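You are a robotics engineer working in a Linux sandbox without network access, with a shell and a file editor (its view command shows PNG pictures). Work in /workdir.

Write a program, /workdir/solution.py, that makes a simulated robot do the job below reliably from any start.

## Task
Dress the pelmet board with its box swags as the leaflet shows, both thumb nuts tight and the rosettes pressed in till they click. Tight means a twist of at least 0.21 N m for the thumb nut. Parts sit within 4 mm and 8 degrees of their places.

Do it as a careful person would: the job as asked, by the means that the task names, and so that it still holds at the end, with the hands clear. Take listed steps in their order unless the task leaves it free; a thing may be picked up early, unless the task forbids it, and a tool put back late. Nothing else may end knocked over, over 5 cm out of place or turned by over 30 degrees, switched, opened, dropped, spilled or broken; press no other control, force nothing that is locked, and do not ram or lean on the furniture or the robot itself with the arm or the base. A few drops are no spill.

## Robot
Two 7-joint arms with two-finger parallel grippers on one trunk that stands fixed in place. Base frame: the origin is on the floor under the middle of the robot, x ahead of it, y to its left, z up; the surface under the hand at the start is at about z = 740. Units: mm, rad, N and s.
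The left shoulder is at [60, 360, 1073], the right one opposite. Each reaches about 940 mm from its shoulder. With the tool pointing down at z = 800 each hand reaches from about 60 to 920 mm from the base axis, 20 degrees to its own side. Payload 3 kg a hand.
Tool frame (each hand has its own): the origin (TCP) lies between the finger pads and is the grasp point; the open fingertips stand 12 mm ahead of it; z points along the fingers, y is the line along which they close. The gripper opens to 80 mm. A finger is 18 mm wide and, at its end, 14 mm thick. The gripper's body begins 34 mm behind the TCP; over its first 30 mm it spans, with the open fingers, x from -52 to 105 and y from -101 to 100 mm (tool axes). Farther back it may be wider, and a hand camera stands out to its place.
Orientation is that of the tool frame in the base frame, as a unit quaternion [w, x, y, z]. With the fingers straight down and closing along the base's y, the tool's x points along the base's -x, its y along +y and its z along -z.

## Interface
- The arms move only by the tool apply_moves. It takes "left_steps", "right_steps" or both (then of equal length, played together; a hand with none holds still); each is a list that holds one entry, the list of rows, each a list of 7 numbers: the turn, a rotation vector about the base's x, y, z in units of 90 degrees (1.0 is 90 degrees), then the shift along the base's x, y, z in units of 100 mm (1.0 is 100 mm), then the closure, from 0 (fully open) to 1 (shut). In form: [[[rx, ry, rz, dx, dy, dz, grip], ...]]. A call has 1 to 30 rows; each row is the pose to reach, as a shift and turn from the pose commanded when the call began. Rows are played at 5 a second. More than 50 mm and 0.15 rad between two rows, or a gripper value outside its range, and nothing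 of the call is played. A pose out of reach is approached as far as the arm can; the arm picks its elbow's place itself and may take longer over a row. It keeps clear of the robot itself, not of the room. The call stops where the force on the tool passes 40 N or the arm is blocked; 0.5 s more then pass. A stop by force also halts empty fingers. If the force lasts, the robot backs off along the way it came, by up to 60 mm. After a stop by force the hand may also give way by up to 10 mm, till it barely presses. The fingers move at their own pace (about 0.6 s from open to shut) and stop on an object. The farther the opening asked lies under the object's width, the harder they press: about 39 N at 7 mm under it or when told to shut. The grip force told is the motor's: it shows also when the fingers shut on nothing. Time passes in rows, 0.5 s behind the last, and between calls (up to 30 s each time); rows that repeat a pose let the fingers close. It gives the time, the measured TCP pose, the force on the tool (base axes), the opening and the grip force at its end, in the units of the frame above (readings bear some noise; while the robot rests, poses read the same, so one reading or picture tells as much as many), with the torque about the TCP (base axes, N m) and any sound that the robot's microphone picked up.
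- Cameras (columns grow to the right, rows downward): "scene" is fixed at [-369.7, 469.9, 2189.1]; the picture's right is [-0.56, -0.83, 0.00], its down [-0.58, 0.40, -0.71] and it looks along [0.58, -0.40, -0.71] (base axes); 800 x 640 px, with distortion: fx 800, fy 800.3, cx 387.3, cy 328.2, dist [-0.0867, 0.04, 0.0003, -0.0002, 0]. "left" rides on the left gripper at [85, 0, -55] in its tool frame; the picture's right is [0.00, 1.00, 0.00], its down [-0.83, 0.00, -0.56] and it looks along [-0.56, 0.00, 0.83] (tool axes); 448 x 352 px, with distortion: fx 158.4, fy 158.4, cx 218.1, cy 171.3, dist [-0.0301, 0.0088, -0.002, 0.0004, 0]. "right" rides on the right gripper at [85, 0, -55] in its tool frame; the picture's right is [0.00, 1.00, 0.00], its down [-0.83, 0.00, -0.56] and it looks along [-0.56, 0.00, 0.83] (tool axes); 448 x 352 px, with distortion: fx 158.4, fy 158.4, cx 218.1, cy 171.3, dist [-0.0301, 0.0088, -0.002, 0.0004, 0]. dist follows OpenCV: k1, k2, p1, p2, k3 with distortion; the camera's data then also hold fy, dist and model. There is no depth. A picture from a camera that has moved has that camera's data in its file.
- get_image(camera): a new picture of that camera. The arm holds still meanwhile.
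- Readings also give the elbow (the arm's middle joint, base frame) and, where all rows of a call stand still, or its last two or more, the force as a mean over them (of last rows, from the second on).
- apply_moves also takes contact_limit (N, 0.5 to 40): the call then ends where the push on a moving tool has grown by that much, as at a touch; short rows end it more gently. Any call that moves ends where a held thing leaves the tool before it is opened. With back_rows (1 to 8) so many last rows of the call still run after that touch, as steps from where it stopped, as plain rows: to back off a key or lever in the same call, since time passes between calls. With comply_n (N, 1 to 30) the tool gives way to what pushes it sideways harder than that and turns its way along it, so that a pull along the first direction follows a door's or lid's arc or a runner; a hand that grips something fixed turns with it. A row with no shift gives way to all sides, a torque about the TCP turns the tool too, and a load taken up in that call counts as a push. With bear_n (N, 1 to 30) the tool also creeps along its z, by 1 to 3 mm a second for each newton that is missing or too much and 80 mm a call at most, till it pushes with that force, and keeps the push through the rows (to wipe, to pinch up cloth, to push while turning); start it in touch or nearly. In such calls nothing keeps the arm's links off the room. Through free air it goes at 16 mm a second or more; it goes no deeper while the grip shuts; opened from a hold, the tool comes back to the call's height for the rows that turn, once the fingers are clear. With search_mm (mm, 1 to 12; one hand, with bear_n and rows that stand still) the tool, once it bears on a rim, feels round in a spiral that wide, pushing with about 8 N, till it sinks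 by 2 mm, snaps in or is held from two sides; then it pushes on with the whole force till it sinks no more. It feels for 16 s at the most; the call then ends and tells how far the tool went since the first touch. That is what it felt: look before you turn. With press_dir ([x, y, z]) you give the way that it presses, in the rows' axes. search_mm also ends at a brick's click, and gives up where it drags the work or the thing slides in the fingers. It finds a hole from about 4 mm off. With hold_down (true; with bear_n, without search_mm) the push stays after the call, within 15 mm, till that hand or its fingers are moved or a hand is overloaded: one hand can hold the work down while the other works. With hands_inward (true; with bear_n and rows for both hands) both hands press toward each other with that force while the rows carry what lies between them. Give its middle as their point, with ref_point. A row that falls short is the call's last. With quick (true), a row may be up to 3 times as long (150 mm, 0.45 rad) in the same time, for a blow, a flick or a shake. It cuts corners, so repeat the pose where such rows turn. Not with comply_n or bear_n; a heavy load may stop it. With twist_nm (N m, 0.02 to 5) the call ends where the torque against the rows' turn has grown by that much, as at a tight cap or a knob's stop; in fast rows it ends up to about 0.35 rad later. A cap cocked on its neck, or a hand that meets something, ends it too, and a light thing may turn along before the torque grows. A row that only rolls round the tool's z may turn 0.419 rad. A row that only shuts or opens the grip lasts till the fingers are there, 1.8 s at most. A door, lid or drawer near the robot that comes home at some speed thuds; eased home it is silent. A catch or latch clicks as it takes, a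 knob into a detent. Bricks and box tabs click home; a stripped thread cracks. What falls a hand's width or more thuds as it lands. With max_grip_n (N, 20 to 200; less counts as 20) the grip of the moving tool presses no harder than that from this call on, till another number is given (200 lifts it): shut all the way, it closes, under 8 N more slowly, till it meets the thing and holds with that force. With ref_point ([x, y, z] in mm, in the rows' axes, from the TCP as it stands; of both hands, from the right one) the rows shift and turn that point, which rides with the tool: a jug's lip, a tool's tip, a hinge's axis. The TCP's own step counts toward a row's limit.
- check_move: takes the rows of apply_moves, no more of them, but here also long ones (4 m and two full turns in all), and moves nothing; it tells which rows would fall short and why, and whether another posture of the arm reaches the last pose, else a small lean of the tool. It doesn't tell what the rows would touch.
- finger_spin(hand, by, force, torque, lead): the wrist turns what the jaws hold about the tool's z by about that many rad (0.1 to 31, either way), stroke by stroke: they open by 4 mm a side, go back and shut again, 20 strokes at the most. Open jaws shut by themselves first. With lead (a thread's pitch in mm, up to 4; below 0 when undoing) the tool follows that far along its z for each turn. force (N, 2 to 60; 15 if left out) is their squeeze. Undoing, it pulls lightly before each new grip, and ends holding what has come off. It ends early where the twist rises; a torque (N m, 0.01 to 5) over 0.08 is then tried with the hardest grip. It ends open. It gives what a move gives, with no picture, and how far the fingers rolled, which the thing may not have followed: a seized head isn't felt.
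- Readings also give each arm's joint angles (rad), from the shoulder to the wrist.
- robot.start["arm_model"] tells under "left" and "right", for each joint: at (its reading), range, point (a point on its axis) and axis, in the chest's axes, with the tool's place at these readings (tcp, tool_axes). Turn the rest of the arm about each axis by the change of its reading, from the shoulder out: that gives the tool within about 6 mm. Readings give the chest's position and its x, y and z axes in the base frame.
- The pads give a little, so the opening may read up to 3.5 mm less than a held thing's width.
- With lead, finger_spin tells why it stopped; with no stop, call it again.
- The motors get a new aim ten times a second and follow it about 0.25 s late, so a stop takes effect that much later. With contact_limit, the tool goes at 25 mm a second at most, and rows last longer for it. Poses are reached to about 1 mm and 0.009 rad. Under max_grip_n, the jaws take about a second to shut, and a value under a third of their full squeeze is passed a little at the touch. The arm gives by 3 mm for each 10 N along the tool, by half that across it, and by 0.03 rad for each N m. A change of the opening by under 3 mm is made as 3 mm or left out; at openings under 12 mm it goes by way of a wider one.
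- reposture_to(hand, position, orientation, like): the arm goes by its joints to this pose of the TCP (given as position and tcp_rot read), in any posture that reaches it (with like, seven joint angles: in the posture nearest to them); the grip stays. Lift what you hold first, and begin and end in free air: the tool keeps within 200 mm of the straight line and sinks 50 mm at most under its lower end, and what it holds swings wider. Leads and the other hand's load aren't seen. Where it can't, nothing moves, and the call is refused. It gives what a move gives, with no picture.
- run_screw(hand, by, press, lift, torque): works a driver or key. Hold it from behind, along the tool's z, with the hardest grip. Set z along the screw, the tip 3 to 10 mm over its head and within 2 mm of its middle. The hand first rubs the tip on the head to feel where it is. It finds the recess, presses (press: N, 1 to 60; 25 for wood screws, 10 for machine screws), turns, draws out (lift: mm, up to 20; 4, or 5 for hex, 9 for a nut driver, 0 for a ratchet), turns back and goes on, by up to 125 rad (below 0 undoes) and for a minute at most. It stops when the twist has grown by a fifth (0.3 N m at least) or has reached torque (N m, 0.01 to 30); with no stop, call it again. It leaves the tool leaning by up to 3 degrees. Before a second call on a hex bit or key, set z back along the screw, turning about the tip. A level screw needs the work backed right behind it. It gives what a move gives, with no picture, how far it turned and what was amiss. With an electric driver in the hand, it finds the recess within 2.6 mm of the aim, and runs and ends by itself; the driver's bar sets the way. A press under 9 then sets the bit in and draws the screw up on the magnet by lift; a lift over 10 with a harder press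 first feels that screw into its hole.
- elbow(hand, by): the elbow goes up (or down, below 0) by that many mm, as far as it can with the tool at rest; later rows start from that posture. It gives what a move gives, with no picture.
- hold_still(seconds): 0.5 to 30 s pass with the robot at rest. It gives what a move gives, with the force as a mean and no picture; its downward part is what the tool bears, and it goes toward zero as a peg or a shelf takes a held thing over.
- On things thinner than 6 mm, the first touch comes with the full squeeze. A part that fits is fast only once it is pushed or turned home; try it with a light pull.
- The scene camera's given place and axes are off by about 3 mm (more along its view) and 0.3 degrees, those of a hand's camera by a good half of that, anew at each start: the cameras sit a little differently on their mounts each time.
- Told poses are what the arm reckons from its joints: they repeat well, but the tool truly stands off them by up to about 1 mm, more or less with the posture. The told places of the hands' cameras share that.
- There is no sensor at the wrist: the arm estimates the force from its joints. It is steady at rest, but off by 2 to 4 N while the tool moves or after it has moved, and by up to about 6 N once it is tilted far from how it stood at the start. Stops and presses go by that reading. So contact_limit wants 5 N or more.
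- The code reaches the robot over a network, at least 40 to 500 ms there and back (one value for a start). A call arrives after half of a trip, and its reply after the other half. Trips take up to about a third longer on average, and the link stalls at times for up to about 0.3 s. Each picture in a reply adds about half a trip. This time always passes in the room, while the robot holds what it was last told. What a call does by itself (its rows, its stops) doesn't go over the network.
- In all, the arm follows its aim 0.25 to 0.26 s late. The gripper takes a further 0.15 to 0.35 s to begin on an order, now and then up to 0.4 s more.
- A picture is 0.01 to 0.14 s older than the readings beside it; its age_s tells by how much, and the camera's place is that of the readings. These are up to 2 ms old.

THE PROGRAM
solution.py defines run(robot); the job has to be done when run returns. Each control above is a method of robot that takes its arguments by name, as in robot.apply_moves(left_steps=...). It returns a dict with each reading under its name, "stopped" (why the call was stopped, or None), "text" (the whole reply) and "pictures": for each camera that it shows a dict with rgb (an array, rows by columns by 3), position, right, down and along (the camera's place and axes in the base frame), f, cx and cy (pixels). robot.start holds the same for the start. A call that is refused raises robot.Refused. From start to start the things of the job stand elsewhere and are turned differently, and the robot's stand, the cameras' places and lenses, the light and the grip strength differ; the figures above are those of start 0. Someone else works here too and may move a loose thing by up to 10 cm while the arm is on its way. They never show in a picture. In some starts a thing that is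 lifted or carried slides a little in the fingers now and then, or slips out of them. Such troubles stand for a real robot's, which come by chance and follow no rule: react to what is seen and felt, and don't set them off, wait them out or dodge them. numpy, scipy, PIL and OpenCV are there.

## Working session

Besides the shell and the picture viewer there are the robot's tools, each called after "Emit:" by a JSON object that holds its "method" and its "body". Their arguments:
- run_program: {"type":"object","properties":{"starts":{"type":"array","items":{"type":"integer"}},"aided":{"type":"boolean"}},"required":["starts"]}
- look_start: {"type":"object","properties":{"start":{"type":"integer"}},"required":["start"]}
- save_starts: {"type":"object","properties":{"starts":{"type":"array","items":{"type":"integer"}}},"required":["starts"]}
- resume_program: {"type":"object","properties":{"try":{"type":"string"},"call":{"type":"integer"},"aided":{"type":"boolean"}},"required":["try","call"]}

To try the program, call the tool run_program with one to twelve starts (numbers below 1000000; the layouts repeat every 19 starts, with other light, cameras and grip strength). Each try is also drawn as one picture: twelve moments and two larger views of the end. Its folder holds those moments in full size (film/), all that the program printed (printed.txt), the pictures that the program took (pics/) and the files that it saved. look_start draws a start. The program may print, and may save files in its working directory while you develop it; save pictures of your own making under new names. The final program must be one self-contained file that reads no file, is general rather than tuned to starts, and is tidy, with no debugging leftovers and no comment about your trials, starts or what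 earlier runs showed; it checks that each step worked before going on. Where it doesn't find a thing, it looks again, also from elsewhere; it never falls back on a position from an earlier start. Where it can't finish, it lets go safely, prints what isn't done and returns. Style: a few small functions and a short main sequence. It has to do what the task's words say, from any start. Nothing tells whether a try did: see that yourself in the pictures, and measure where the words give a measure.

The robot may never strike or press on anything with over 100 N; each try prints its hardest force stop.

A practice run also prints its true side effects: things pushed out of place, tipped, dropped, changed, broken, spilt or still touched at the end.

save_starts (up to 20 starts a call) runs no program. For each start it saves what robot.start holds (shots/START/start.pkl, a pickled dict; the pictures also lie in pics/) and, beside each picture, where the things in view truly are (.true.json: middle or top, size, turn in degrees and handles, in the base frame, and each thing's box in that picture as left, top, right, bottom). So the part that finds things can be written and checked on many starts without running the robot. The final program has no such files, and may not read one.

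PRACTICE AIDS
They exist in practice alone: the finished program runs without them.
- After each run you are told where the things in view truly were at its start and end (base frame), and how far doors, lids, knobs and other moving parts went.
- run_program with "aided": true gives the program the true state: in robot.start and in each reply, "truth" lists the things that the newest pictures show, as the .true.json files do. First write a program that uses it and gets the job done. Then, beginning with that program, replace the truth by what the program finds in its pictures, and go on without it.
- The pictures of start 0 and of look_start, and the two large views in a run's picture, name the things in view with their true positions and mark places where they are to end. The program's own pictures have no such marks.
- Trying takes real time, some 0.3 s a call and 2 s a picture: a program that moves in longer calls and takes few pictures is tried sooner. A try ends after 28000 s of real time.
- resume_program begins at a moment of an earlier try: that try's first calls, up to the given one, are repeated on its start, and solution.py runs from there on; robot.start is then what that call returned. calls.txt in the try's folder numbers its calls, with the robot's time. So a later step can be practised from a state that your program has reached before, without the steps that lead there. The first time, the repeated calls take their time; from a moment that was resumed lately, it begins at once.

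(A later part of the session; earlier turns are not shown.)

```bash
cd /workdir; cat src/p3.py src/p4.py
```

```text
# ---------------------------------------------------------------- arms

DOWN = np.diag([-1.0, 1.0, -1.0, 1.0])    # fingers down, closing along y, the camera nearest the robot
SAFE_Z = LEDGE_Z + 110                    # from here up, hand and load clear everything on the bench
LEAST_REACH, EASY_REACH = 235, 700        # from shoulder to wrist
NEAREST = 320                             # from shoulder to tool, in plan
GIVE = 0.3                                # mm that the arm yields for each newton


class Trouble(Exception):
    """A step did not work."""


class Lost(Trouble):
    """A part does not lie as it was stored."""


class Arm:
    """One arm with its gripper and camera."""

    def __init__(self, robot, name, sounds):
        self.robot, self.name, self.side, self.sounds = robot, name, 1 if name == 'left' else -1, sounds
        start = robot.start
        self.model, self.chest = start['arm_model'][name], framed(start['chest position'], start['chest axes'])
        self.shoulder = carry(self.chest, self.model['point'])[0]
        self.tip = framed(self.model['tcp'], self.model['tool_axes'])
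        self.closure, self.load, self.wary, self.eye_errors = 0.0, None, False, []
        self.read(start)
        self.picture = start['pictures'][name]
        self.mount = inv(camera_pose(self.picture)) @ self.tool

    def read(self, reply):
        self.reply, self.opening, self.angles = reply, reply[self.name + '_opening'], reply[self.name + '_joint angles']
        self.tool = pose(*reply[self.name + '_position'])
        self.tool[:3, :3] = Rotation.from_quat(np.roll(reply[self.name + '_tcp_rot'], -1)).as_matrix()
        self.sounds.append(str(reply.get('heard')))

    def call(self, control, **arguments):
        self.read(getattr(self.robot, control)(**arguments))
        return self.reply.get('stopped')

    def stretch(self, goal):
        """How far the wrist has to be from the shoulder for this pose of the tool."""
        wrist = goal[:3, 3] - 207 * goal[:3, 2] - self.shoulder
        along = wrist @ goal[:3, 2]
        return np.hypot(norm(wrist - along * goal[:3, 2]) - 88, along)

    def tool_at(self, angles):
        T = self.chest
        for point, axis, turn in zip(self.model['point'], self.model['axis'], angles - self.model['at']):
            joint = np.eye(4)
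            joint[:3, :3] = cv2.Rodrigues(turn * np.array(axis))[0]
            joint[:3, 3] = point - joint[:3, :3] @ point
            T = T @ joint
        return T @ self.tip

    def posture(self, goal, last=None):
        """Joint angles that reach a pose with ease, close to the last ones if these are given; or None."""
        def miss(angles):
            return np.r_[((self.tool_at(angles) - goal)[:3] * (50, 50, 50, 1)).ravel(), 0.3 * (angles - home)[:6]]

        home, (low, high) = self.model['at'], np.transpose(self.model['range'])
        for seed in [last] if last else [home[:6] + [roll] for roll in (-2.2, 0.6)]:
            if LEAST_REACH < self.stretch(goal) < EASY_REACH + 10:
                found = least_squares(miss, seed, bounds=(low + 0.2, high - 0.2), max_nfev=40)
                flipped = abs(found.x[2]) > 1 or last and abs(found.x - last)[::2].max() > 1.1
                if norm(found.fun[:12]) < 0.5 and not flipped:
                    return found.x.tolist()

    def reaches(self, *goals):
        """Whether it can go from one of the poses to the next without changing its posture much."""
        angles = None
        return all(angles := self.posture(goal, angles) for goal in goals)

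    def view(self):
        """The last picture. The open pads in it show how the camera really sits."""
        if self.opening > 79.5:
            plain, along = View(self.picture), np.array(self.picture['along'])
            seeds = [pose(*depth * along) @ self.tool @ pose(*self.eye_error()) for depth in (0, -6, 6, -12, 12)]
            pads = max((fit(plain, OPEN_PADS, seed, SHIFTED) for seed in seeds), key=lambda found: found.shares.sum())
            if pads.shares.min() > 0.45:
                self.eye_errors.append((inv(self.tool) @ pads.pose)[:3, 3])
        pads = [carry(self.tool, finger) for finger in fingers(self.opening)]
        return View(self.picture, -self.tool[:3, :3] @ self.eye_error(), pads)

    def eye_error(self):
        return np.median(self.eye_errors, axis=0) if self.eye_errors else np.zeros(3)

    def look(self):
        self.picture = self.robot.get_image(camera=self.name)['pictures'][self.name]
        self.tool = camera_pose(self.picture) @ self.mount
        return self.view()

    def shift(self, shift=(0, 0, 0), turn=(0, 0, 0), rows=1, **options):
        """One straight move from the commanded pose; returns why it was stopped, if it was."""
        whole = np.r_[np.divide(turn, 90), np.divide(shift, 100)]
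        path = [(whole * min(row / rows, 1)).tolist() + [self.closure] for row in range(1, rows + 2)]
        return self.call('apply_moves', **{self.name + '_steps': [path]}, **options)

    def move(self, goal, stride=40, **options):
        """Goes straight to a pose. Once it has run into something, it always feels its way."""
        if self.wary:
            options.setdefault('contact_limit', 20)
        for _ in range(2):
            shift, turn = gap(self.tool, goal)
            rows = int(max(norm(shift) / stride, norm(turn) / 7)) + 1
            legs = rows // 29 + 1
            for _ in range(legs):
                if stopped := self.shift(shift / legs, turn / legs, rows // legs + (legs > 1), **options):
                    self.wary |= 'passed its limit' in stopped
                    raise Trouble(stopped.split(';')[0])
            if distance(self.tool, goal) < 6:
                return
        raise Trouble(f'the {self.name} hand cannot reach')

    def swing(self, goal):
        """Goes by the joints, a stretch at a time, through free air to a pose that may be turned any way."""
        start, end = self.angles, self.posture(goal)
        if not end:
            return self.move(goal)
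        lowest = min(self.tool[2, 3], goal[2, 3])
        path = np.linspace(start, end, int(abs(np.subtract(end, start)).max()) + 2)[1:]
        for angles, T in zip(path, [*map(self.tool_at, path[:-1]), goal]):
            T = raised(T, max(lowest - T[2, 3], 0))
            turn = np.roll(Rotation.from_matrix(T[:3, :3]).as_quat(), 1)
            try:
                stopped = self.call('reposture_to', hand=self.name, position=T[:3, 3].tolist(),
                                    orientation=turn.tolist(), like=angles.tolist())
            except self.robot.Refused:
                stopped = self.move(T)
            if stopped:
                raise Trouble(stopped.split(';')[0])

    def creep(self, goal, near=0):
        """A slow move close to things. A touch ends it, which is a trouble unless the goal is near."""
        try:
            self.move(goal, stride=5, contact_limit=10)
        except Trouble:
            if distance(self.tool, goal) > near:
                raise

    def settle(self, goal, lever=30):
        """Takes out the last half millimetre, also for points a lever's length from the fingers."""
        for _ in range(10):
            shift, turn = gap(self.tool, goal)
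            if norm(shift[:2]) + lever * abs(np.radians(turn[2])) < 0.45:
                return
            self.shift(shift / 2, turn / 2)

    def sink(self, depth, force=7):
        """Goes down till it touches."""
        return self.shift((0, 0, -depth), rows=min(round(depth), 29), contact_limit=force)

    def bear(self, force, **options):
        """Presses straight down, then eases off."""
        if not self.shift(rows=8, bear_n=force, press_dir=[0, 0, -1], **options):
            self.shift((0, 0, force * GIVE))

    def travel(self, goal):
        """Goes up, across and down. A half turn goes the way that keeps the camera on the arm's own side."""
        self.rise()
        over = self.above(goal)
        if self.tool[2, 2] > -0.8 or abs(self.angles[2]) > 1.3:
            self.swing(raised(over, 60))
        elif norm(gap(self.tool, over)[1]) > 135:
            self.move(self.tool @ pose(yaw=self.side * (90 if self.camera_is_near() else -90)))
        self.move(over)
        if distance(over, goal) > 0:
            self.move(goal, stride=30, contact_limit=20)

    def outward(self, T):
        """The pose, moved far enough from the shoulder for the elbow to fold."""
        out = T[:2, 3] - self.shoulder[:2]
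        return pose(*out * max(NEAREST / norm(out) - 1, 0)) @ T

    def above(self, T):
        return at_height(self.outward(T), max(SAFE_Z, T[2, 3]))

    def camera_is_near(self):
        return self.tool[:2, 0] @ (self.tool[:2, 3] - self.shoulder[:2]) < 0

    def rise(self):
        if self.tool[2, 3] < SAFE_Z - 5:
            self.move(self.above(self.tool))

    def park(self):
        goal = pose(*self.shoulder + (340, 200 * self.side, 110)) @ DOWN
        if distance(self.tool, goal) > 10:
            self.travel(goal)

    def open(self, opening=80):
        closure = max(1 - opening / 80, 0.0)
        if closure != self.closure:
            self.closure = closure
            self.shift()


# ---------------------------------------------------------------- the bench

TRIES = 4
TABLE_LOOKOUTS = [(-130, 0), (-130, 110), (-130, -110), (-60, 0)]

Grip = namedtuple('Grip', 'arm tool width loose', defaults=[False])    # tool: its pose in the frame of the part


def rack_lookouts(*sides):
    return [(x, side * y) for x, y in ((-60, 400), (-130, 330), (-40, 520)) for side in sides]


class Bench:
    """Both arms, what is known of the things on the bench, and the search for stored parts."""

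    def __init__(self, robot):
        self.sounds = []
        self.arms = [Arm(robot, name, self.sounds) for name in ('right', 'left')]
        self.board, self.racks, self.placed = None, [], []

    def local(self, T):
        return (inv(self.board) @ T)[:3, 3]

    def count(self, kind):
        return sum(other is kind for other, _ in self.placed)

    def clicked(self):
        return any('snap' in sound for sound in self.sounds)

    def other(self, arm):
        return self.arms[arm is self.arms[0]]

    def obstacles(self, parts=()):
        """The solids of the bench, of the parts in place and of further parts, each a kind and a pose."""
        return [carry(self.board, solid) for solid in FIXTURES] + self.racks + bodies([*self.placed, *parts])

    def for_both(self, tool, width=0):
        return [Grip(arm, tool, width) for arm in self.arms]

    def choose(self, grips, *places):
        """The first of the nearer arm's grips that reaches all places easily. The other arm makes way."""
        def effort(grip):
            return (max(EASY_REACH, *(grip.arm.stretch(T @ grip.tool) for T in places)),
                    max(norm(T[:3, 3] - grip.arm.shoulder) for T in places))

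        grip = min(grips, key=effort)
        self.other(grip.arm).park()
        return grip

    def look_from(self, place):
        arm = self.choose(self.for_both(DOWN), place).arm
        arm.open()
        arm.travel(place @ DOWN)
        return arm.look()

    def first_views(self):
        yield from [arm.view() for arm in self.arms]
        for yaw in (0, -45, 45, -90, 90):
            yield self.look_from(pose(yaw=yaw) @ pose(520, 0, SAFE_Z + 140))

    def find_board(self):
        """Finds the long red strip from afar, then the row of pegs behind it."""
        level = pose(z=LEDGE_Z + STRIP.rest)
        for view in self.first_views():
            strip = search(view, STRIP.shape[:1], level, (-200, 900), (-900, 900), np.arange(-90, 90, 3), cell=5)[0]
            if strip.shares[0] < 0.7:
                continue
            near = at_height(strip.pose, LEDGE_Z)
            if near[:2, 0] @ near[:2, 3] < 0:
                near = near @ pose(-26, yaw=180)
            for x in (30, -30):
                view = self.look_from(near @ pose(x, 0, 130))
                pegs = search(view, peg_shape(PEG_YS), near, (-40, 260), (-160, 160), np.arange(-30, 31))[0]
                if pegs.shares.mean() > 0.7:
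                    self.board = pegs.pose
                    return
        raise Trouble('the board is not to be seen')

    def look_out(self, x, y):
        return self.look_from(self.board @ pose(x, y, 150 if abs(y) > 250 else 110))

    def spot(self, kind, view, y):
        """Poses of the stored parts of a kind that a view from that far along the board shows."""
        area = ((-260, -25), (y - 300, y + 300)) if abs(y) < 250 else ((-300, 150), np.sign(y) * np.r_[250, 700])
        fits = search(view, kind.shape, raised(self.board, kind.rest), *area, kind.yaws)
        found = [part.pose for part in fits if is_a(kind, view, part)][:1 if kind is STRIP else 2]
        self.racks += [carry(part, solid) for part in found for solid in kind.rack]
        return found

    def find(self, kind, lookouts, count=1):
        """Poses of the stored parts of a kind; looks from one place after another till it sees enough."""
        found = []
        for x, y in lookouts:
            found = max(self.spot(kind, self.look_out(x, y), y), found, key=len)
            if len(found) >= count:
                break
        if not found:
            raise Lost(f'no {kind.name} is to be seen')
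        return found[:count]


def bodies(parts):
    return [carry(T, solid) for kind, T in parts for solid in kind.body]


def is_a(kind, view, part):
    """Whether a fit is good. From above, a tail looks much like the bell, and wood much like brass."""
    outline, (rim, *marks) = kind.shape[0], part.shares
    if kind is BELL and fit(view, TAILS[1].shape, part.pose, LYING).shares[0] > rim:
        return False
    if outline.colour == 'gold' and view.tint(carry(part.pose, [0.7 * outline.points]), 'gilt').mean() < 0.5:
        return False
    if kind is STRIP or kind is STANDING_NUT:
        return rim > (0.35 if kind is STRIP else 0.5)
    return rim > 0.45 and rim + (np.mean(marks) - 0.1 if kind is ROSETTE else min(marks)) > 1.15


def home_in(arm, kind, part, stand):
    """Looks at a part from close by (stand: the tool's pose in its frame) till it is seen to lie still."""
    arm.travel(part @ stand)
    for _ in range(TRIES):
        view = arm.look()
        close = fit(view, kind.shape, part, LYING)
        if not is_a(kind, view, close):
            break
        if distance(close.pose, part) < 4:
            return close.pose
        part = close.pose
        arm.creep(part @ stand)
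    raise Lost(f'the {kind.name} is not where it was')


def check_placed(arm, kind, *seats):
    """Rises from a part that it has let go, and sees whether that sits in one of the given poses."""
    arm.move(raised(arm.tool, 45), stride=15)
    view = arm.look()
    for seat in seats:
        placed = fit(view, kind.shape, seat, SEATED)
        if placed.shares[:3].mean() > 0.45 and distance(placed.pose, seat) < 3.5:
            return
    raise Trouble(f'the {kind.name} does not sit in its place')


# ---------------------------------------------------------------- a part in the hand

SLIDES = [pose()] + [slide for side in SIDES for slide in (
    pose(pitch=6 * side), pose(5 * side), pose(z=5 * side), pose(pitch=12 * side), pose(yaw=6 * side))]


class Load:
    """Grips a part from close by. It then knows how that lies in the fingers, and the way it has come."""

    def __init__(self, kind, part, grip, touch=False):
        self.kind, self.origin, self.route, self.grip = kind, part, [], grip
        self.arm, self.held = grip.arm, inv(grip.tool)
        self.arm.open(grip.width + PLAY)
        self.arm.creep(raised(self.goal(part), 6 * touch), near=7 if grip.loose else 3)
        if touch:
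            self.arm.sink(12, force=5)
        self.held[::2, 3] = (inv(self.arm.tool) @ part)[::2, 3]
        self.arm.open(0)
        self.arm.load = self
        if not self.in_fingers():
            self.release(PLAY)
            self.arm.move(self.arm.tool @ pose(z=-WAY_IN), stride=15)
            raise Lost(f'the fingers missed the {kind.name}')

    def in_fingers(self):
        width, opening = self.grip.width, self.arm.opening
        if self.grip.loose:
            return opening > 1
        return (width / 3 if self.kind is ROSETTE else 0.75 * width - 4) < opening < width + 8

    def squeezed(self):
        """The part as it is in the fingers: the soft rosette gives."""
        squash = min(self.arm.opening / self.grip.width, 1) if self.kind is ROSETTE else 1
        change = inv(self.held) @ np.diag([1, squash, 1, 1]) @ self.held
        return self.kind._replace(shape=moved(change, self.kind.shape))

    def goal(self, place):
        """The tool's pose that brings the part to a place."""
        return place @ inv(self.held)

    def carry(self, *places, **options):
        """Takes the part along a route, the first leg slowly."""
        for place in places:
            self.arm.move(self.goal(place), stride=35 if self.route else 5, **options)
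            self.route.append(place)

    def swing(self, place):
        """Turns the part over in free air, from where there is no straight way back."""
        self.arm.swing(self.goal(place))
        self.origin, self.route = None, [place]

    def release(self, play=9):
        self.arm.load = None
        self.arm.open(max(self.grip.width, self.arm.opening) + play)

    def set_down(self, place):
        self.arm.move(raised(self.goal(place), 16), stride=10, contact_limit=10)
        self.let_go()

    def let_go(self):
        self.arm.sink(29)
        self.release()
        self.arm.move(self.arm.tool @ pose(z=-30), stride=15)

    def put_back(self, board):
        """Takes the part back the way it came, as far as there is one."""
        if not self.in_fingers():
            return self.release()
        for place in reversed(self.route):
            self.arm.move(self.goal(place), stride=25)
        if self.origin is None:
            return self.lay_aside(board)
        self.set_down(self.origin)

    def lay_aside(self, board):
        """From high up, lays a drapery at the end of the table, and any other part before the board."""
        side = self.arm.side
        spot = pose(-138, 60 * side, 280, yaw=-90 * side) if self.kind is STRIP else pose(-135, 50, 280)
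        over = board @ spot @ DOWN
        if self.kind.cloth is not None or not self.arm.reaches(over):
            over = board @ pose(-70, 530 * side, 280, yaw=65 * side) @ pose(pitch=-35) @ DOWN
        self.arm.swing(over)
        with suppress(Trouble):
            self.arm.creep(at_height(over, board[2, 3] + TABLE_Z + 20))
        self.release()
        self.arm.move(self.arm.tool @ pose(z=-30), stride=15)

    def measure(self, view):
        """Sees how the part lies in the fingers now. A hint of a slide is trusted less than the grip."""
        tool, shape, fits = self.arm.tool, moved(self.held, self.squeezed().shape), []
        for slide in SLIDES if self.in_fingers() else ():
            fits.append(fit(view, shape, tool @ slide, HELD))
            best = max(fits, key=lambda found: found.shares.sum())
            rim, *marks = best.shares
            if rim > 0.4 and rim + max(marks) > 1.3 or rim + sum(marks) > (1.35 if self.kind is ROSETTE else 1.75):
                slide = norm(carry(best.pose, shape[0].points) - carry(tool, shape[0].points), axis=1).max()
                if slide < 2.5 and self.kind is not STRIP:
                    best = fit(view, shape, tool, FIRM)
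                self.held = inv(tool) @ best.pose @ self.held
                return
        raise Trouble(f'the {self.kind.name} is no longer as it was gripped')

    def height_over(self, seat, span):
        """Of the higher one of two points a span to either side of the origin."""
        return carry(inv(seat) @ self.arm.tool @ self.held, box([0], (-span, span)))[:, 2].max()

    def put_on(self, locate, engage, span=0):
        """Measures part and seat from the route's end and lowers the part, which engages that far over its seat."""
        arm = self.arm
        for _ in range(1 + TRIES):
            view = arm.look()
            self.measure(view)
            seat = locate(view)
            arm.move(raised(self.goal(seat), engage + 8), stride=10, contact_limit=10)
            arm.move(raised(self.goal(seat), engage + 3), stride=3)
            arm.settle(raised(self.goal(seat), engage + 3), 4 + 1.5 * span)
            if self.lower(seat, engage, span):
                return seat
            arm.move(raised(self.goal(seat), engage + 12), stride=5)
            if self.kind is not STRIP:    # one of its holes may still be on a stud
                arm.move(self.goal(self.route[-1]), stride=15)
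        raise Trouble(f'the {self.kind.name} does not go on')

    def lower(self, seat, engage, span):
        """Lowers the part, feeling round for the way where it rests on a rim. Returns whether it went on."""
        level = engage - 7 if self.kind is STRIP else -3
        self.arm.sink(self.height_over(seat, 0) - level, force=11)
        if self.kind is not STRIP and self.height_over(seat, 0) > 3.5:
            self.arm.bear(8, search_mm=3)
        if span:
            self.measure(self.arm.look())
        return self.height_over(seat, span) < max(level, 0) + 3.5
```

```bash
cd /workdir; ls runs/090_start4; for n in 4 5 15; do echo "== $n"; sed -n '/AGAIN/,$p' runs/090_start$n/log.txt | grep "DROP\|!!\|TRUTH cover" | cut -c1-170 | head -30; done; cat dev/x32.py; cat dev/x36.py
```

```text
calls.txt
film
film.png
fits.pkl
held.pkl
log.txt
matches.pkl
pics
plans.pkl
printed.txt
solution.py
v001.pkl
v002.pkl
v003.pkl
v004.pkl
v005.pkl
v006.pkl
v007.pkl
v008.pkl
v009.pkl
v010.pkl
v011.pkl
v012.pkl
v013.pkl
v014.pkl
v015.pkl
v016.pkl
v017.pkl
v018.pkl
v019.pkl
v020.pkl
v021.pkl
v022.pkl
v023.pkl
v024.pkl
v025.pkl
v026.pkl
v027.pkl
v028.pkl
v029.pkl
v030.pkl
v031.pkl
v032.pkl
v033.pkl
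v034.pkl
v035.pkl
v036.pkl
v037.pkl
v038.pkl
v039.pkl
v040.pkl
v041.pkl
v042.pkl
v043.pkl
v044.pkl
v045.pkl
v046.pkl
v047.pkl
v048.pkl
v049.pkl
v050.pkl
v051.pkl
v052.pkl
v053.pkl
v054.pkl
v055.pkl
v056.pkl
v057.pkl
v058.pkl
v059.pkl
v060.pkl
v061.pkl
v062.pkl
v063.pkl
v064.pkl
v065.pkl
v066.pkl
v067.pkl
v068.pkl
v069.pkl
v070.pkl
v071.pkl
v072.pkl
v073.pkl
v074.pkl
v075.pkl
v076.pkl
v077.pkl
v078.pkl
v079.pkl
== 4
!! stopped in row 6 (right hand): the held thing left the tool
      TRUTH cover strip [ 577. -149.  752.  -95.    2.] tool [ 607.13 -149.79 1033.8 ]
      TRUTH cover strip [ 599. -150.  756.  -90.    0.] tool [ 606.94 -148.99 1034.18]
   DROP cover strip near [-134.   -0.   64.] call 335
!! the held thing left the tool
      TRUTH cover strip [ 572. -152.  755.  -93.    6.] tool [ 607.59 -150.22 1034.19]
      TRUTH cover strip [ 599. -152.  756.  -90.    0.] tool [ 607.48 -149.35 1034.42]
      TRUTH cover strip [ 731. -150.  983.  -90.    0.] tool [ 731.66 -210.02  991.48]
   DROP cover strip near [-133.    0.   64.] call 381
!! the held thing left the tool
      TRUTH cover strip [ 557. -153.  756.  -95.  157.] tool [ 607.8  -149.76 1034.25]
!! the fingers missed the cover strip
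      TRUTH cover strip [ 557. -151.  756.  -95.  158.] tool [ 606.95 -150.08 1033.99]
!! the fingers missed the cover strip
      TRUTH cover strip [ 553. -149.  756.  -95.  155.] tool [ 607.06 -149.86 1034.75]
!! the cover strip is not where it was
== 5
   DROP cover strip near [ 7.  0. 64.] call 196
!! the held thing left the tool
      TRUTH cover strip [ 733. -152.  943.  -90.    0.] tool [ 607.49 -151.16 1035.15]
      TRUTH cover strip [ 731. -150.  984.  -90.    1.] tool [ 730.78 -210.84  992.7 ]
   DROP cover strip near [-134.   -3.  -32.] call 222
!! the held thing left the tool
      TRUTH cover strip [ 559. -152.  758.  -86.  162.] tool [ 606.93 -150.85 1034.69]
!! the fingers missed the cover strip
      TRUTH cover strip [ 557. -151.  755.  -85.  158.] tool [ 606.64 -150.82 1035.  ]
!! the cover strip is not where it was
!! the cover strip is not where it was
== 15
   DROP cover strip near [-133.    5.  -64.] call 211
!! the held thing left the tool
      TRUTH cover strip [ 283. -490.  761. -136.  180.] tool [ 322.49 -536.31 1033.96]
!! the right hand cannot reach
!! the right hand cannot reach
!! the right hand cannot reach


def run(robot): _drops(robot, (7,), 7, 4, 4)


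def run(robot):
    bench = _resumed(robot, pose(737, -150, 924.6))
    attempt(lay_strip, bench)
```

```bash
cd /workdir; sed -n '/AGAIN/,$p' runs/090_start0/log.txt | grep -n "DROP\|!!\|TRUTH cover" | cut -c1-170 | head -40; grep -n "passed its limit" runs/090_start0/log.txt | head; cat dev/x29.py dev/x31.py; cat dev/log.py | head -80
```

```text
11:   DROP cover strip near [-49.   0.  64.] call 210
13:!! the held thing left the tool
16:      TRUTH cover strip [ 671. -149.  756.  -90.    0.] tool [ 607.04 -150.44 1034.31]
30:      TRUTH cover strip [ 665. -149.  756.  -90.    0.] tool [ 607.31 -150.8  1033.63]
36:      TRUTH cover strip [ 655. -149.  756.  -89.    0.] tool [ 607.1  -150.51 1034.64]
42:      TRUTH cover strip [ 641. -148.  756.  -86.    0.] tool [ 607.6  -150.21 1034.26]
48:      TRUTH cover strip [ 632. -148.  756.  -86.    0.] tool [ 606.41 -149.81 1034.27]
53:      TRUTH cover strip [ 598. -147.  756.  -90.    0.] tool [ 606.17 -151.02 1034.  ]
61:      TRUTH cover strip [ 731. -150.  984.  -90.    0.] tool [ 731.94 -211.34  991.19]
65:   DROP cover strip near [-28.   0.  64.] call 332
67:!! the held thing left the tool
71:      TRUTH cover strip [ 670. -151.  756.  -94.    0.] tool [ 606.78 -150.47 1034.16]
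77:!! stopped in row 1 (right hand): the force on the tool passed its limit at 40 N (the readings are from after the stop)
79:      TRUTH cover strip [ 668. -151.  756.  -93.    0.] tool [ 607.15 -150.26 1033.38]
85:      TRUTH cover strip [ 663. -150.  756.  -93.    0.] tool [ 607.79 -150.59 1033.65]
96:      TRUTH cover strip [ 646. -150.  756.  -94.    0.] tool [ 607.3  -150.85 1033.91]
102:      TRUTH cover strip [ 636. -149.  756.  -91.    0.] tool [ 607.   -149.79 1034.4 ]
107:      TRUTH cover strip [ 599. -149.  756.  -91.    0.] tool [ 607.64 -150.08 1033.31]
117:   DROP cover strip near [-133.  -15.  -64.] call 453
119:!! the held thing left the tool
122:      TRUTH cover strip [ 551. -168.  761.  -90.  180.] tool [ 607.54 -150.2  1034.26]
134:      TRUTH cover strip [ 600. -168.  756.  -90.  180.] tool [ 606.6  -150.25 1033.99]
151:      TRUTH cover strip [ 609.   -1. 1177. -180.   48.] tool [ 538.84  -38.65 1192.07]
160:      TRUTH cover strip [ 732. -148.  983.  -90.    0.] tool [ 731.65 -210.66  991.07]
164:   DROP cover strip near [-133.    0.   64.] call 547
166:!! the held thing left the tool
169:      TRUTH cover strip [ 565. -148.  755.  -89.  159.] tool [ 607.1  -150.36 1034.15]
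184:      TRUTH cover strip [ 587. -148.  754.  -90.  163.] tool [ 606.43 -150.54 1034.2 ]
196:      TRUTH cover strip [ 602. -148.  756.  -90.  180.] tool [ 607.5  -151.07 1034.2 ]
224:      TRUTH cover strip [ 751. -149.  961.  -90.    1.] tool [ 751.4  -212.19  969.05]
228:      TRUTH cover strip [ 751. -150.  943.  -90.    0.] tool [ 750.88 -212.4   996.79]
176:  c349 t685 r move/apply_ [ -85.99   -2.34 -146.89   -0.09  -35.75   -0.3 ] F [0.7, -1.9, -0.1] o 0.0  row 1 (right hand): the force on the tool passed its limit at 40 N (the readings are from after the stop) 
177:!! stopped in row 1 (right hand): the force on the tool passed its limit at 40 N (the readings are from after the stop)
189:  c378 t768 r sink/apply_ [ -63.99   -1.86 -147.09    0.14  -35.17   -0.41] F [0.4, -1.9, 2.2] o 0.0  row 6 (right hand): the force on the tool passed its limit at 40 N (the readings are from after the stop) 

# ================= repeated drops of one part (experiments only) =================
def _again(bench, number, drops, seed, span=(0.05, 0.92)):
    _, step, *a = STEPS[number]; rng = _D['rng'] = np.random.default_rng(seed); st = {'left': drops, 'route': None}
    put_on = Load.put_on
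    def patched(load, *b, **k):
        if st['route'] is None: st['route'] = [T for T in load.route if bench.local(T)[2] > -175][load.kind.name != 'tail':]
        else:
            view = load.arm.look(); before = load.held
            try: load.measure(view)
            except Trouble as t: _log('!! MEASURE', t); raise
            _log('   HELD', _true(load.kind, load.arm.tool @ load.held), 'est', carry(inv(bench.board) @ load.arm.tool @ load.held, middle(load.kind))[0].round(0))
        if st['left'] == 0: return put_on(load, *b, **k)
        st['left'] -= 1; route = st['route']; legs = np.array([distance(p, q) for p, q in zip(route, route[1:])])
        at = rng.uniform(*span) * legs.sum(); first = np.searchsorted(legs.cumsum(), at)
        load.left = 1e9; load.carry(*route[first:][::-1]); load.left = at - legs[:first].sum(); load.carry(*route[first + 1:])
    Load.put_on = patched
    find = Bench.find
    def only_one(self, kind, lookouts, count=1):
        if kind is ROSETTE and st['route'] is not None: raise Lost('dropped')
        return find(self, kind, lookouts, count)
    Bench.find = only_one
    try:
        fails = 0
        while fails < 3:
            try: _D['n'] = 0; step(bench, *a); _print('PLACED after', drops - st['left'], 'drops'); return True
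            except Trouble as t:
                fails = 0 if 'left the tool' in str(t) else fails + 1 + ('out of reach' in str(t)) * 0.6 - ('drawn out' in str(t)) * 0.4
                print(t)
                for arm in bench.arms:
                    if arm.load:
                        with suppress(Trouble): arm.load.put_back(bench.board)
        _print('LOST after', drops - st['left'], 'drops')
    finally: Load.put_on = put_on; Bench.find = find

def _drops(robot, firsts, last, per=2, most=5):
    global print
    _seed(robot); rng = _D['rng']; first = rng.choice(firsts); bench = Bench(robot); print = lambda *a: _log('!!', *a)
    for number, (_, step, *a) in enumerate(STEPS[:last + 1]):
        if number < first or step in (tighten, press_rosette): attempt(step, bench, *a); continue
        _log('== AGAIN', STEPS[number][0]); _print(STEPS[number][0], end=': ')
        most -= per
        if not _again(bench, number, per, rng.integers(1000)) or most <= 0: break


# ================= development logging (not part of the final program) =================
import pickle, sys
np.set_printoptions(suppress=True, precision=2, linewidth=200)
_LOG = open('log.txt', 'w', buffering=1)
_print = print
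def _log(*a): _print(*a, file=_LOG)
_S = {'n': 0, 'bench': None, 'calls': 0, 'truth': {}}
def _six(T): return np.r_[T[:3, 3], Rotation.from_matrix(T[:3, :3]).as_rotvec(degrees=True)]
def _loc(T):
    b = _S['bench']
    return _six(T if b is None or b.board is None else inv(b.board) @ T)
_call, _view, _fit, _attempt, _binit, _search = Arm.call, Arm.view, fit, attempt, Bench.__init__, search
def _Bench(self, robot):
    _binit(self, robot); _S['bench'] = self; _truth(self.arms[0], robot.start)
Bench.__init__ = _Bench
def call(self, control, **a):
    try: r = _call(self, control, **a); _S['calls'] += 1
    except self.robot.Refused as e: _log('!! refused', control, e); raise
    l = self.reply; who = sys._getframe(2).f_code.co_name
    q = l[self.name + '_joint angles']
    if q[3] > 3.0 or control == 'reposture_to' and sys._getframe(2).f_code.co_name == 'travel': _log(f"      q c{_S['calls']} {who}", np.array(q), _loc(self.tool)[:3])
    if r or l.get('heard') or control == 'finger_spin' or who in ('sink', 'open', 'bear', 'drag_out'):
        _log(f"  c{_S['calls']} t{l['clock']:.0f} {self.name[0]} {who}/{control[:6]}", _loc(self.tool @ DOWN), 'F', l[self.name + '_force'], 'o', self.opening, l.get('heard') or '', (r or '').replace('the force on the tool changed by as much as was asked', 'touch').replace('stopped in ', '').split(';')[0][:110], l.get('fingers rolled') or '')
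    return r
def _truth(self, l):
    for t in l.get('truth', []):
        old = _S['truth'].setdefault(t['name'], [])
        c = np.r_[t['centre'], t['yaw'], t['tilt']]
        if not any(norm(o[:3] - c[:3]) < 1.5 and abs(o[4] - c[4]) < 1.5 for o in old):
            old.append(c)
            if _S['calls'] > 1: _log('      TRUTH', t['name'], c, 'tool', self.tool[:3, 3])
Arm.call = call
def look(self):
    l = self.robot.get_image(camera=self.name); _S['calls'] += 1
    self.picture = l['pictures'][self.name]; old = self.tool
    self.tool = camera_pose(self.picture) @ self.mount
    if distance(old, self.tool) > 1.2: _log('      drift', _six(inv(old) @ self.tool))
    self.truth = l.get('truth'); _truth(self, l)
    return self.view()
Arm.look = look
def view(self):
    v = _view(self); _S['n'] += 1; v.n = _S['n']
    pickle.dump(dict(pic=self.picture, tool=self.tool, err=self.eye_error(), hand=self.name, opening=self.opening, board=_S['bench'].board, truth=getattr(self, 'truth', None)), open(f'v{v.n:03d}.pkl', 'wb'))
    return v
Arm.view = view
def fit(view, shape, guess, slack):
    f = _fit(view, shape, guess, slack); who = sys._getframe(1).f_code.co_name
    if who == 'refit': return f
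    if who == '<genexpr>': who = 'view' if shape is OPEN_PADS else 'onstud'
    if slack is FIRM: who = 'firm'
    if who not in ('search', 'view', 'is_a', 'firm', 'nothing'):
        _log(f"  c{_S['calls']} v{view.n} {who}", 'at', _loc(f.pose) if who not in ('measure', 'firm') else '', 'moved', _six(inv(guess) @ f.pose), f.shares)
        _S.setdefault('fits', []).append((view.n, who, [tuple(o) for o in shape], guess, slack, f.pose)); pickle.dump(_S['fits'], open('fits.pkl', 'wb'))
    return f
def search(view, shape, *a, **k):
    r = _search(view, shape, *a, **k)
    if sys._getframe(2).f_code.co_name != '<listcomp>': _log(f"  c{_S['calls']} v{view.n} search", ' | '.join(f'{_loc(f.pose)[[0, 1, 5]].round(1)} {f.shares.round(1)}' for f in r[:3]))
    return r
def attempt(step, bench, *a):
    _log('==', step.__name__, [getattr(x, 'name', x) for x in a[:2]], 'call', _S['calls'])
    r = _attempt(step, bench, *a)
    if step is survey: _log('   board', _six(bench.board), 'eye', [arm.eye_error() for arm in bench.arms])
    return r
def print(*a): _log('!!', *a); _print(f"c{_S['calls']}", *a)
_measure = Load.measure
def measure(self, view):
    _S.setdefault('held', []).append((view.n, self.kind.name, self.arm.name, self.held.copy(), self.arm.opening)); pickle.dump(_S['held'], open('held.pkl', 'wb'))
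    return _measure(self, view)
Load.measure = measure
import time
_find_fallen, _plan, _recheck, _match, _sight = find_fallen, plan, recheck, match, sight
def _desc(kind, T):
    L = inv(_S['bench'].board) @ T
    return f"centre {carry(L, middle(kind))[0].round(0)} up {L[2, :3].round(2)}"
def _true(kind, T):
    c = carry(T, middle(kind))[0]; ts = [t for arm in _S['bench'].arms for t in getattr(arm, 'truth', None) or [] if kind.name in t['name']]
    if not ts: return ''
    t = min(ts, key=lambda t: norm(t['centre'] - c))
```

View /workdir/runs/090_start4/film.png

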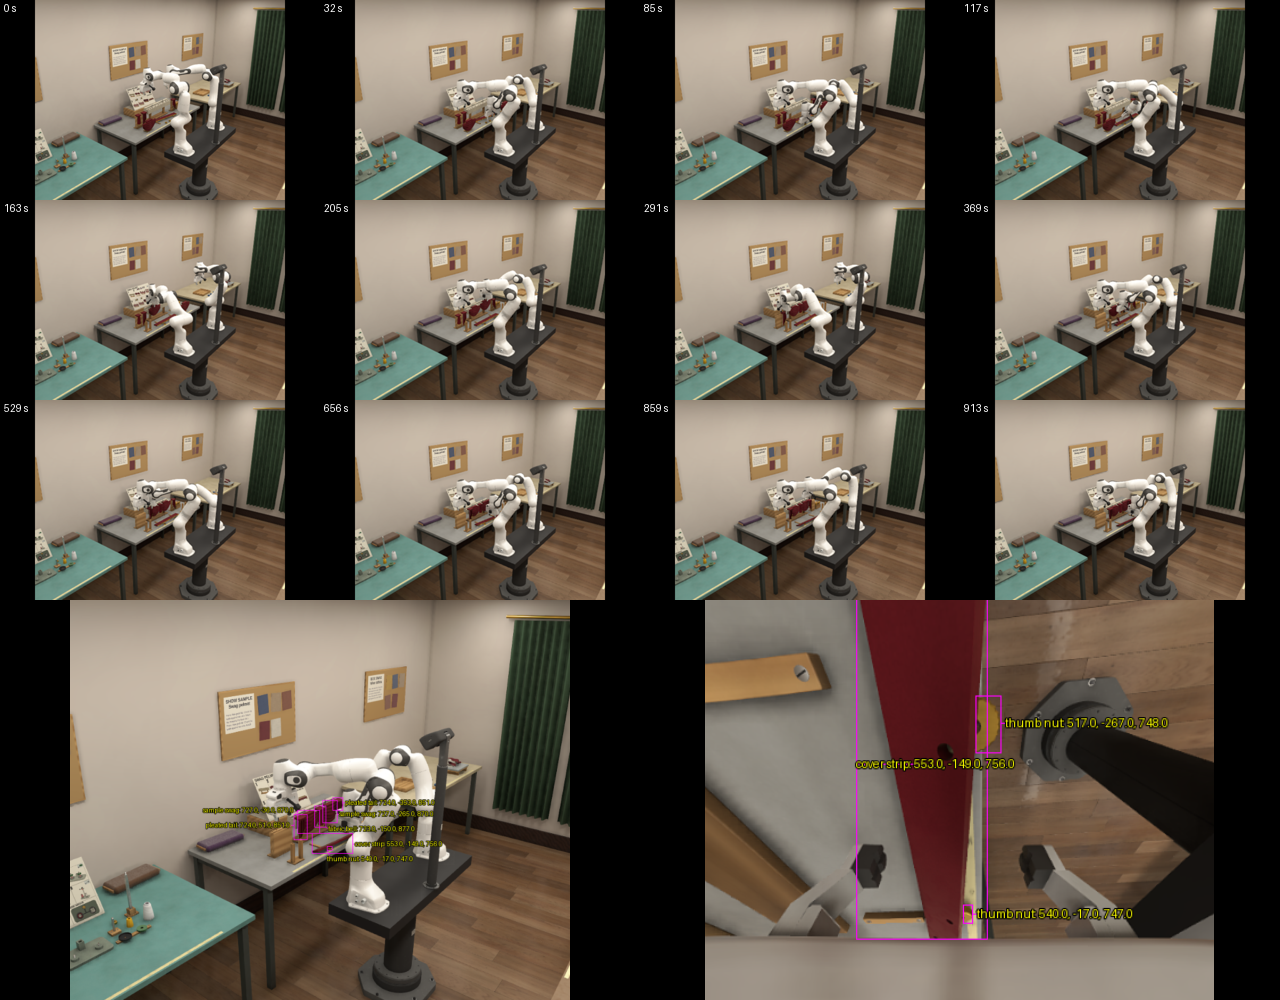

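```bash
cd /workdir; sed -n '112,200p' runs/090_start0/log.txt | cut -c1-200; sed -n '340,385p' runs/090_start0/calls.txt | cut -c1-200
```

```text
  c211 t391 r open/apply_ [-61.74 -60.32  66.97   0.16   0.09  89.95] F [0.6, -0.6, 0.8] o 0.0   
!! the held thing left the tool
  c212 t393 r open/apply_ [-61.74 -60.32  66.97   0.16   0.09  89.95] F [0.6, -0.6, 0.8] o 60.5   
  c213 t394 r open/apply_ [-61.74 -60.32  66.97   0.16   0.09  89.95] F [0.6, -0.6, 0.7] o 79.6   
      TRUTH cover strip [ 671. -149.  756.  -90.    0.] tool [ 607.04 -150.44 1034.31]
  c217 v43 search [-54.9   0.5   0.1] [1.] | [-55.1  25.9   0.2] [0.8] | [-54.9 -40.4   0.1] [0.8]
  c220 v44 search [-195.1 -150.4   -0. ] [1. 1.] | [-196.    99.1   -0. ] [1. 1.] | [ -85.5 -217.7    0. ] [0.2 0.3]
  c223 v45 home_in at [-194.46  100.54 -170.73   -0.      0.     -0.13] moved [ 1.51  1.45  0.18 -0.    0.   -0.13] [1. 1.]
  c224 t416 r open/apply_ [-195.9    98.84 -124.22   -0.07    0.34   -0.17] F [1.7, -2.5, 0.1] o 46.4   
  c226 t421 r open/apply_ [-194.7   100.97 -168.32    0.04   -0.35   -0.05] F [0.4, -1.2, 1.9] o 27.3   
  c230 t430 r sink/apply_ [-194.47  125.37 -168.1     0.39    0.11   -0.05] F [2.4, -0.3, 3.2] o 27.3  row 20 (right hand): touch 
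  c231 t431 r open/apply_ [-194.57  125.37 -168.1     0.39    0.11   -0.05] F [2.6, -0.2, 3.1] o 38.2   
  c233 t434 r open/apply_ [-194.67  125.15 -138.4    -0.07    0.34   -0.05] F [1.7, -2.1, 1.5] o 80.0   
      TRUTH thumb nut [543. -26. 747. -67.   0.] tool [ 607.37 -150.4  1034.4 ]
  c237 v46 search [-195.1 -150.4   -0. ] [1. 1.] | [-196.   124.2    0. ] [1. 1.] | [-100.6 -159.7    0. ] [0.3 0.5]
  c240 t453 r open/apply_ [-113.69    0.25 -103.49   -0.21  -34.91   -0.06] F [0.9, -2.5, 1.3] o 0.0   
  c242 t458 r sink/apply_ [ -63.98    0.94 -147.29    0.14  -35.17   -0.06] F [-0.8, -3.6, 1.1] o 0.0  row 8 (right hand): touch 
  c246 t467 r open/apply_ [-112.49    1.36 -106.49    0.26  -35.75   -0.06] F [0.2, -1.8, 0.5] o 79.6   
      TRUTH cover strip [ 665. -149.  756.  -90.    0.] tool [ 607.31 -150.8  1033.63]
  c250 v47 search [-60.6   0.2   0.2] [1.] | [-60.9  26.1   0.2] [0.8] | [-60.6 -38.9   0.1] [0.8]
  c253 v48 search [-194.9 -150.5   -0. ] [1. 1.] | [-195.9  124.1    0. ] [1. 1.] | [ -92.1 -145.7    0. ] [0.  0.4]
  c256 t489 r open/apply_ [-114.29    0.36 -104.29   -0.09  -35.02    0.05] F [0.5, -0.8, 1.6] o 0.0   
  c258 t494 r sink/apply_ [ -63.89    0.14 -147.29   -0.09  -35.02    0.05] F [0.9, -1.9, 2.5] o 0.0  row 6 (right hand): touch 
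  c262 t503 r open/apply_ [-118.29   -0.54 -106.49    0.02  -35.75   -0.06] F [0.5, -1.9, 2.1] o 79.6   
      TRUTH cover strip [ 655. -149.  756.  -89.    0.] tool [ 607.1  -150.51 1034.64]
  c266 v49 search [-70.    0.7   1.5] [1.] | [-70.9  26.2   1.5] [0.8] | [-69.1 -40.6   1.5] [0.8]
  c269 v50 search [-195.2 -150.2   -0. ] [1. 1.] | [-196.3  124.5    0. ] [1. 1.] | [ -98.8 -147.     0. ] [0.2 0.3]
  c272 t525 r open/apply_ [-114.19    0.76 -103.89    0.03  -34.7     0.05] F [3.9, -3.9, 1.5] o 0.0   
  c274 t530 r sink/apply_ [ -63.58    0.44 -147.19    0.02  -35.17   -0.06] F [1.3, -1.7, 3.1] o 0.0  row 6 (right hand): touch 
  c278 t539 r open/apply_ [-128.59    0.87 -106.69   -0.09  -36.22   -0.06] F [0.9, -1.6, 0.2] o 79.6   
      TRUTH cover strip [ 641. -148.  756.  -86.    0.] tool [ 607.6  -150.21 1034.26]
  c282 v51 search [-84.    2.    4.2] [1.] | [-85.9  27.6   4.3] [0.8] | [-81.2 -37.5   4.2] [0.8]
  c285 v52 search [-195.2 -150.3   -0. ] [1. 1.] | [-196.3  124.3    0. ] [1. 1.] | [-126.2  133.7   -0. ] [0.3 0.3]
  c288 t560 r open/apply_ [-125.68    2.27 -103.89    0.02  -35.17   -0.06] F [2.1, -2.6, 2.1] o 0.0   
  c290 t566 r sink/apply_ [ -76.38    1.95 -147.09    0.02  -35.02   -0.06] F [1.9, -1.2, 3.5] o 0.0  row 6 (right hand): touch 
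  c294 t575 r open/apply_ [-141.98    1.78 -107.19    0.14  -35.75   -0.06] F [0.4, -0.7, 1.7] o 80.0   
      TRUTH cover strip [ 632. -148.  756.  -86.    0.] tool [ 606.41 -149.81 1034.27]
  c298 v53 search [-93.6   2.1   4.2] [1.] | [-91.4 -29.8   4.2] [0.8] | [-96.8  43.2   4.2] [0.8]
  c301 v54 search [-195.3 -150.3   -0. ] [1. 1.] | [-196.1  124.4    0. ] [1. 1.] | [-115.  -147.5    0. ] [0.2 0.3]
  c304 v55 home_in at [ -92.32    2.71 -163.58   -0.      0.      4.26] moved [ 1.31  0.5   0.85 -0.01  0.    0.05] [0.93 0.85 0.9  0.6  0.6 ]
   TIGHT c308 _drop_move/draw_forward 1 at [-107.    3. -155.]
      TRUTH cover strip [ 598. -147.  756.  -90.    0.] tool [ 606.17 -151.02 1034.  ]
  c314 v56 search [-127.7    2.1    0.5] [1.] | [-128.1   40.2    0.5] [0.8] | [-127.5  -23.7    0.5] [0.8]
  c317 v57 search [-195.4 -150.2   -0. ] [1. 1.] | [-196.2  124.4    0. ] [1. 1.] | [ -79.3 -137.     0. ] [0.2 0.4]
  c320 v58 home_in at [-125.75    3.16 -163.5    -0.01    0.      0.43] moved [ 1.94  1.03  1.04 -0.01  0.   -0.06] [1. 0. 1. 0. 0.]
  c320 v59 <lambda> at [-125.77    3.12 -163.31   -0.01    0.      0.43] moved [-0.03 -0.04  0.19 -0.    0.    0.  ] [1. 0. 1. 0. 0.]
  c320 v59 <lambda> at [-125.78    3.01 -163.3    -0.01    0.      0.43] moved [-0.03 -0.15  0.2  -0.   -0.    0.  ] [1. 0. 0. 0. 0.]
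  c321 t628 r open/apply_ [-152.44  -58.2  -120.53    0.03   -0.03   90.11] F [0.7, -0.9, 3.1] o 69.8   
  c323 t633 r open/apply_ [-138.44  -56.98 -160.33    0.03    0.09   90.76] F [0.7, -0.2, 2.9] o 51.5   
      TRUTH cover strip [ 731. -150.  984.  -90.    0.] tool [ 731.94 -211.34  991.19]
  c328 v60 measure at  moved [-0.15  0.01 -0.09  0.01  0.34  0.27] [1.  0.  0.8 0.  0. ]
   HELD TRUE [-6.  1. 60.] tilt 0 vs 1 est [-5. -1. 58.]
  c331 t645 r carry/apply_ [-41.04 -59.83  66.87   0.41  -0.42  90.11] F [1.4, -1.1, 1.3] o 65.5 thud  
   DROP cover strip near [-28.   0.  64.] call 332
  c333 t649 r open/apply_ [-41.04 -59.73  66.87   0.41  -0.42  90.11] F [1.3, -1.1, 1.3] o 0.0   
!! the held thing left the tool
  c334 t650 r open/apply_ [-41.04 -59.73  66.87   0.41  -0.42  90.11] F [1.3, -1.1, 1.2] o 60.5   
  c335 t651 r open/apply_ [-41.04 -59.73  66.97   0.41  -0.42  90.11] F [1.3, -1.0, 1.3] o 79.6   
      TRUTH pleated tail [725.  52. 851. -91.   2.] tool [ 606.78 -150.47 1034.16]
      TRUTH cover strip [ 670. -151.  756.  -94.    0.] tool [ 606.78 -150.47 1034.16]
  c339 v61 search [-55.7  -2.7  -3.4] [1.] | [-57.4 -27.9  -3.4] [0.8] | [-53.5  37.   -3.4] [0.8]
  c342 v62 search [-195.4 -150.2   -0. ] [1. 1.] | [-196.4  124.2    0. ] [1. 1.] | [-94.6 152.7   0. ] [0.4 0.2]
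  c345 t674 r open/apply_ [-113.39   -2.34 -104.39    0.03  -34.91    0.05] F [1.7, -2.6, 1.3] o 0.0   
  c347 t680 r sink/apply_ [ -64.19   -2.86 -147.19    0.03  -34.91    0.05] F [1.3, -2.0, 1.7] o 0.0  row 7 (right hand): touch 
  c349 t685 r move/apply_ [ -85.99   -2.34 -146.89   -0.09  -35.75   -0.3 ] F [0.7, -1.9, -0.1] o 0.0  row 1 (right hand): the force on the tool passed its limit at 40 N (the readings are from after t
!! stopped in row 1 (right hand): the force on the tool passed its limit at 40 N (the readings are from after the stop)
  c350 t688 r open/apply_ [ -85.99   -2.44 -147.19   -0.09  -35.75   -0.3 ] F [0.3, -1.9, 0.1] o 80.0   
      TRUTH cover strip [ 668. -151.  756.  -93.    0.] tool [ 607.15 -150.26 1033.38]
  c354 v63 search [-57.9  -2.4  -3.4] [1.] | [-59.5 -27.9  -3.4] [0.8] | [-55.7  37.1  -3.3] [0.8]
  c357 v64 search [-195.5 -150.2   -0. ] [1. 1.] | [-196.6  124.3    0. ] [1. 1.] | [-96.4 152.4  -0. ] [0.4 0.2]
  c360 t718 r open/apply_ [-114.09   -2.24 -104.59    0.03  -34.81    0.05] F [1.2, -1.0, 0.8] o 0.0   
  c362 t724 r sink/apply_ [ -63.99   -3.16 -147.19    0.03  -34.81    0.05] F [1.5, -1.4, 2.1] o 0.0  row 7 (right hand): touch 
  c366 t734 r open/apply_ [-117.29   -1.54 -106.49    0.02  -35.64    0.05] F [1.3, -2.3, 0.5] o 80.0   
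      TRUTH cover strip [ 663. -150.  756.  -93.    0.] tool [ 607.79 -150.59 1033.65]
  c370 v65 search [-63.   -1.9  -2.6] [1.] | [-64.3 -28.   -2.6] [0.8] | [-61.4  37.1  -2.5] [0.8]
  c373 v66 search [-195.4 -150.3   -0. ] [1. 1.] | [-196.5  124.3    0. ] [1. 1.] | [-102.8  152.4   -0. ] [0.4 0.4]
  c376 t762 r open/apply_ [-113.69   -1.34 -103.99    0.03  -34.91    0.29] F [0.3, -2.0, 2.5] o 0.0   
  c378 t768 r sink/apply_ [ -63.99   -1.86 -147.09    0.14  -35.17   -0.41] F [0.4, -1.9, 2.2] o 0.0  row 6 (right hand): the force on the tool passed its limit at 40 N (the readings are from after th
  c382 t778 r open/apply_ [-122.49   -1.23 -107.09    0.37  -35.89   -0.3 ] F [0.5, -3.0, 1.1] o 80.0   
  c386 v67 search [-71.4  -1.5  -2.7] [1.] | [-72.9 -27.7  -2.7] [0.8] | [-69.8  36.9  -2.6] [0.8]
  c389 v68 search [-195.7 -150.3   -0. ] [1. 1.] | [-196.7  124.1    0. ] [1. 1.] | [-110.5 -147.2    0. ] [0.1 0.4]
  c392 t807 r open/apply_ [-114.09   -1.74 -103.99    0.14  -34.91    0.29] F [0.8, -1.0, 1.6] o 0.0   
  c394 t812 r sink/apply_ [ -63.69   -1.56 -147.29    0.02  -35.28   -0.06] F [0.0, -1.7, 2.3] o 0.0  row 7 (right hand): touch 
  c398 t823 r open/apply_ [-129.69   -1.53 -107.19    0.14  -36.     -0.06] F [1.6, -2.0, 0.7] o 80.0   
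      TRUTH cover strip [ 646. -150.  756.  -94.    0.] tool [ 607.3  -150.85 1033.91]
  c402 v69 search [-79.7  -1.1  -3.4] [1.] | [-78.3  24.1  -3.4] [0.8] | [-82.2 -41.4  -3.4] [0.8]
  c405 v70 search [-195.1 -150.4   -0. ] [1. 1.] | [-195.9  124.2    0. ] [1. 1.] | [-127.4  -39.4    0. ] [0.2 0.4]
  c408 t852 r open/apply_ [-121.79   -0.64 -103.89    0.26  -35.17    0.05] F [2.7, -0.9, 1.4] o 0.0   
  c410 t857 r sink/apply_ [ -71.69   -1.35 -147.29   -0.09  -34.91    0.17] F [1.3, -0.2, 0.8] o 0.0  row 7 (right hand): touch 
340 659.3 s apply_moves
341 660.3 s apply_moves
342 660.4 s get_image
343 662.7 s apply_moves
344 672.2 s apply_moves
345 674.4 s apply_moves
346 677.8 s apply_moves
347 679.7 s apply_moves
348 684.6 s apply_moves
349 685.3 s apply_moves
350 687.5 s apply_moves
351 698.6 s apply_moves
352 701.2 s apply_moves
353 702.2 s apply_moves
354 702.4 s get_image
355 703.8 s apply_moves
356 704.8 s apply_moves
357 704.9 s get_image
358 707.0 s apply_moves
359 716.5 s apply_moves
360 718.1 s apply_moves
361 721.5 s apply_moves
362 723.5 s apply_moves
363 728.4 s apply_moves
364 731.2 s apply_moves
365 732.4 s apply_moves
366 734.0 s apply_moves
367 743.5 s apply_moves
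368 745.6 s apply_moves
369 746.6 s apply_moves
370 746.7 s get_image
371 748.1 s apply_moves
372 749.1 s apply_moves
373 749.3 s get_image
374 751.3 s apply_moves
375 760.7 s apply_moves
376 762.5 s apply_moves
377 766.0 s apply_moves
378 767.6 s apply_moves
379 772.5 s apply_moves
380 775.3 s apply_moves
381 776.5 s apply_moves
382 778.1 s apply_moves
383 787.6 s apply_moves
384 789.6 s apply_moves
385 790.7 s apply_moves
```

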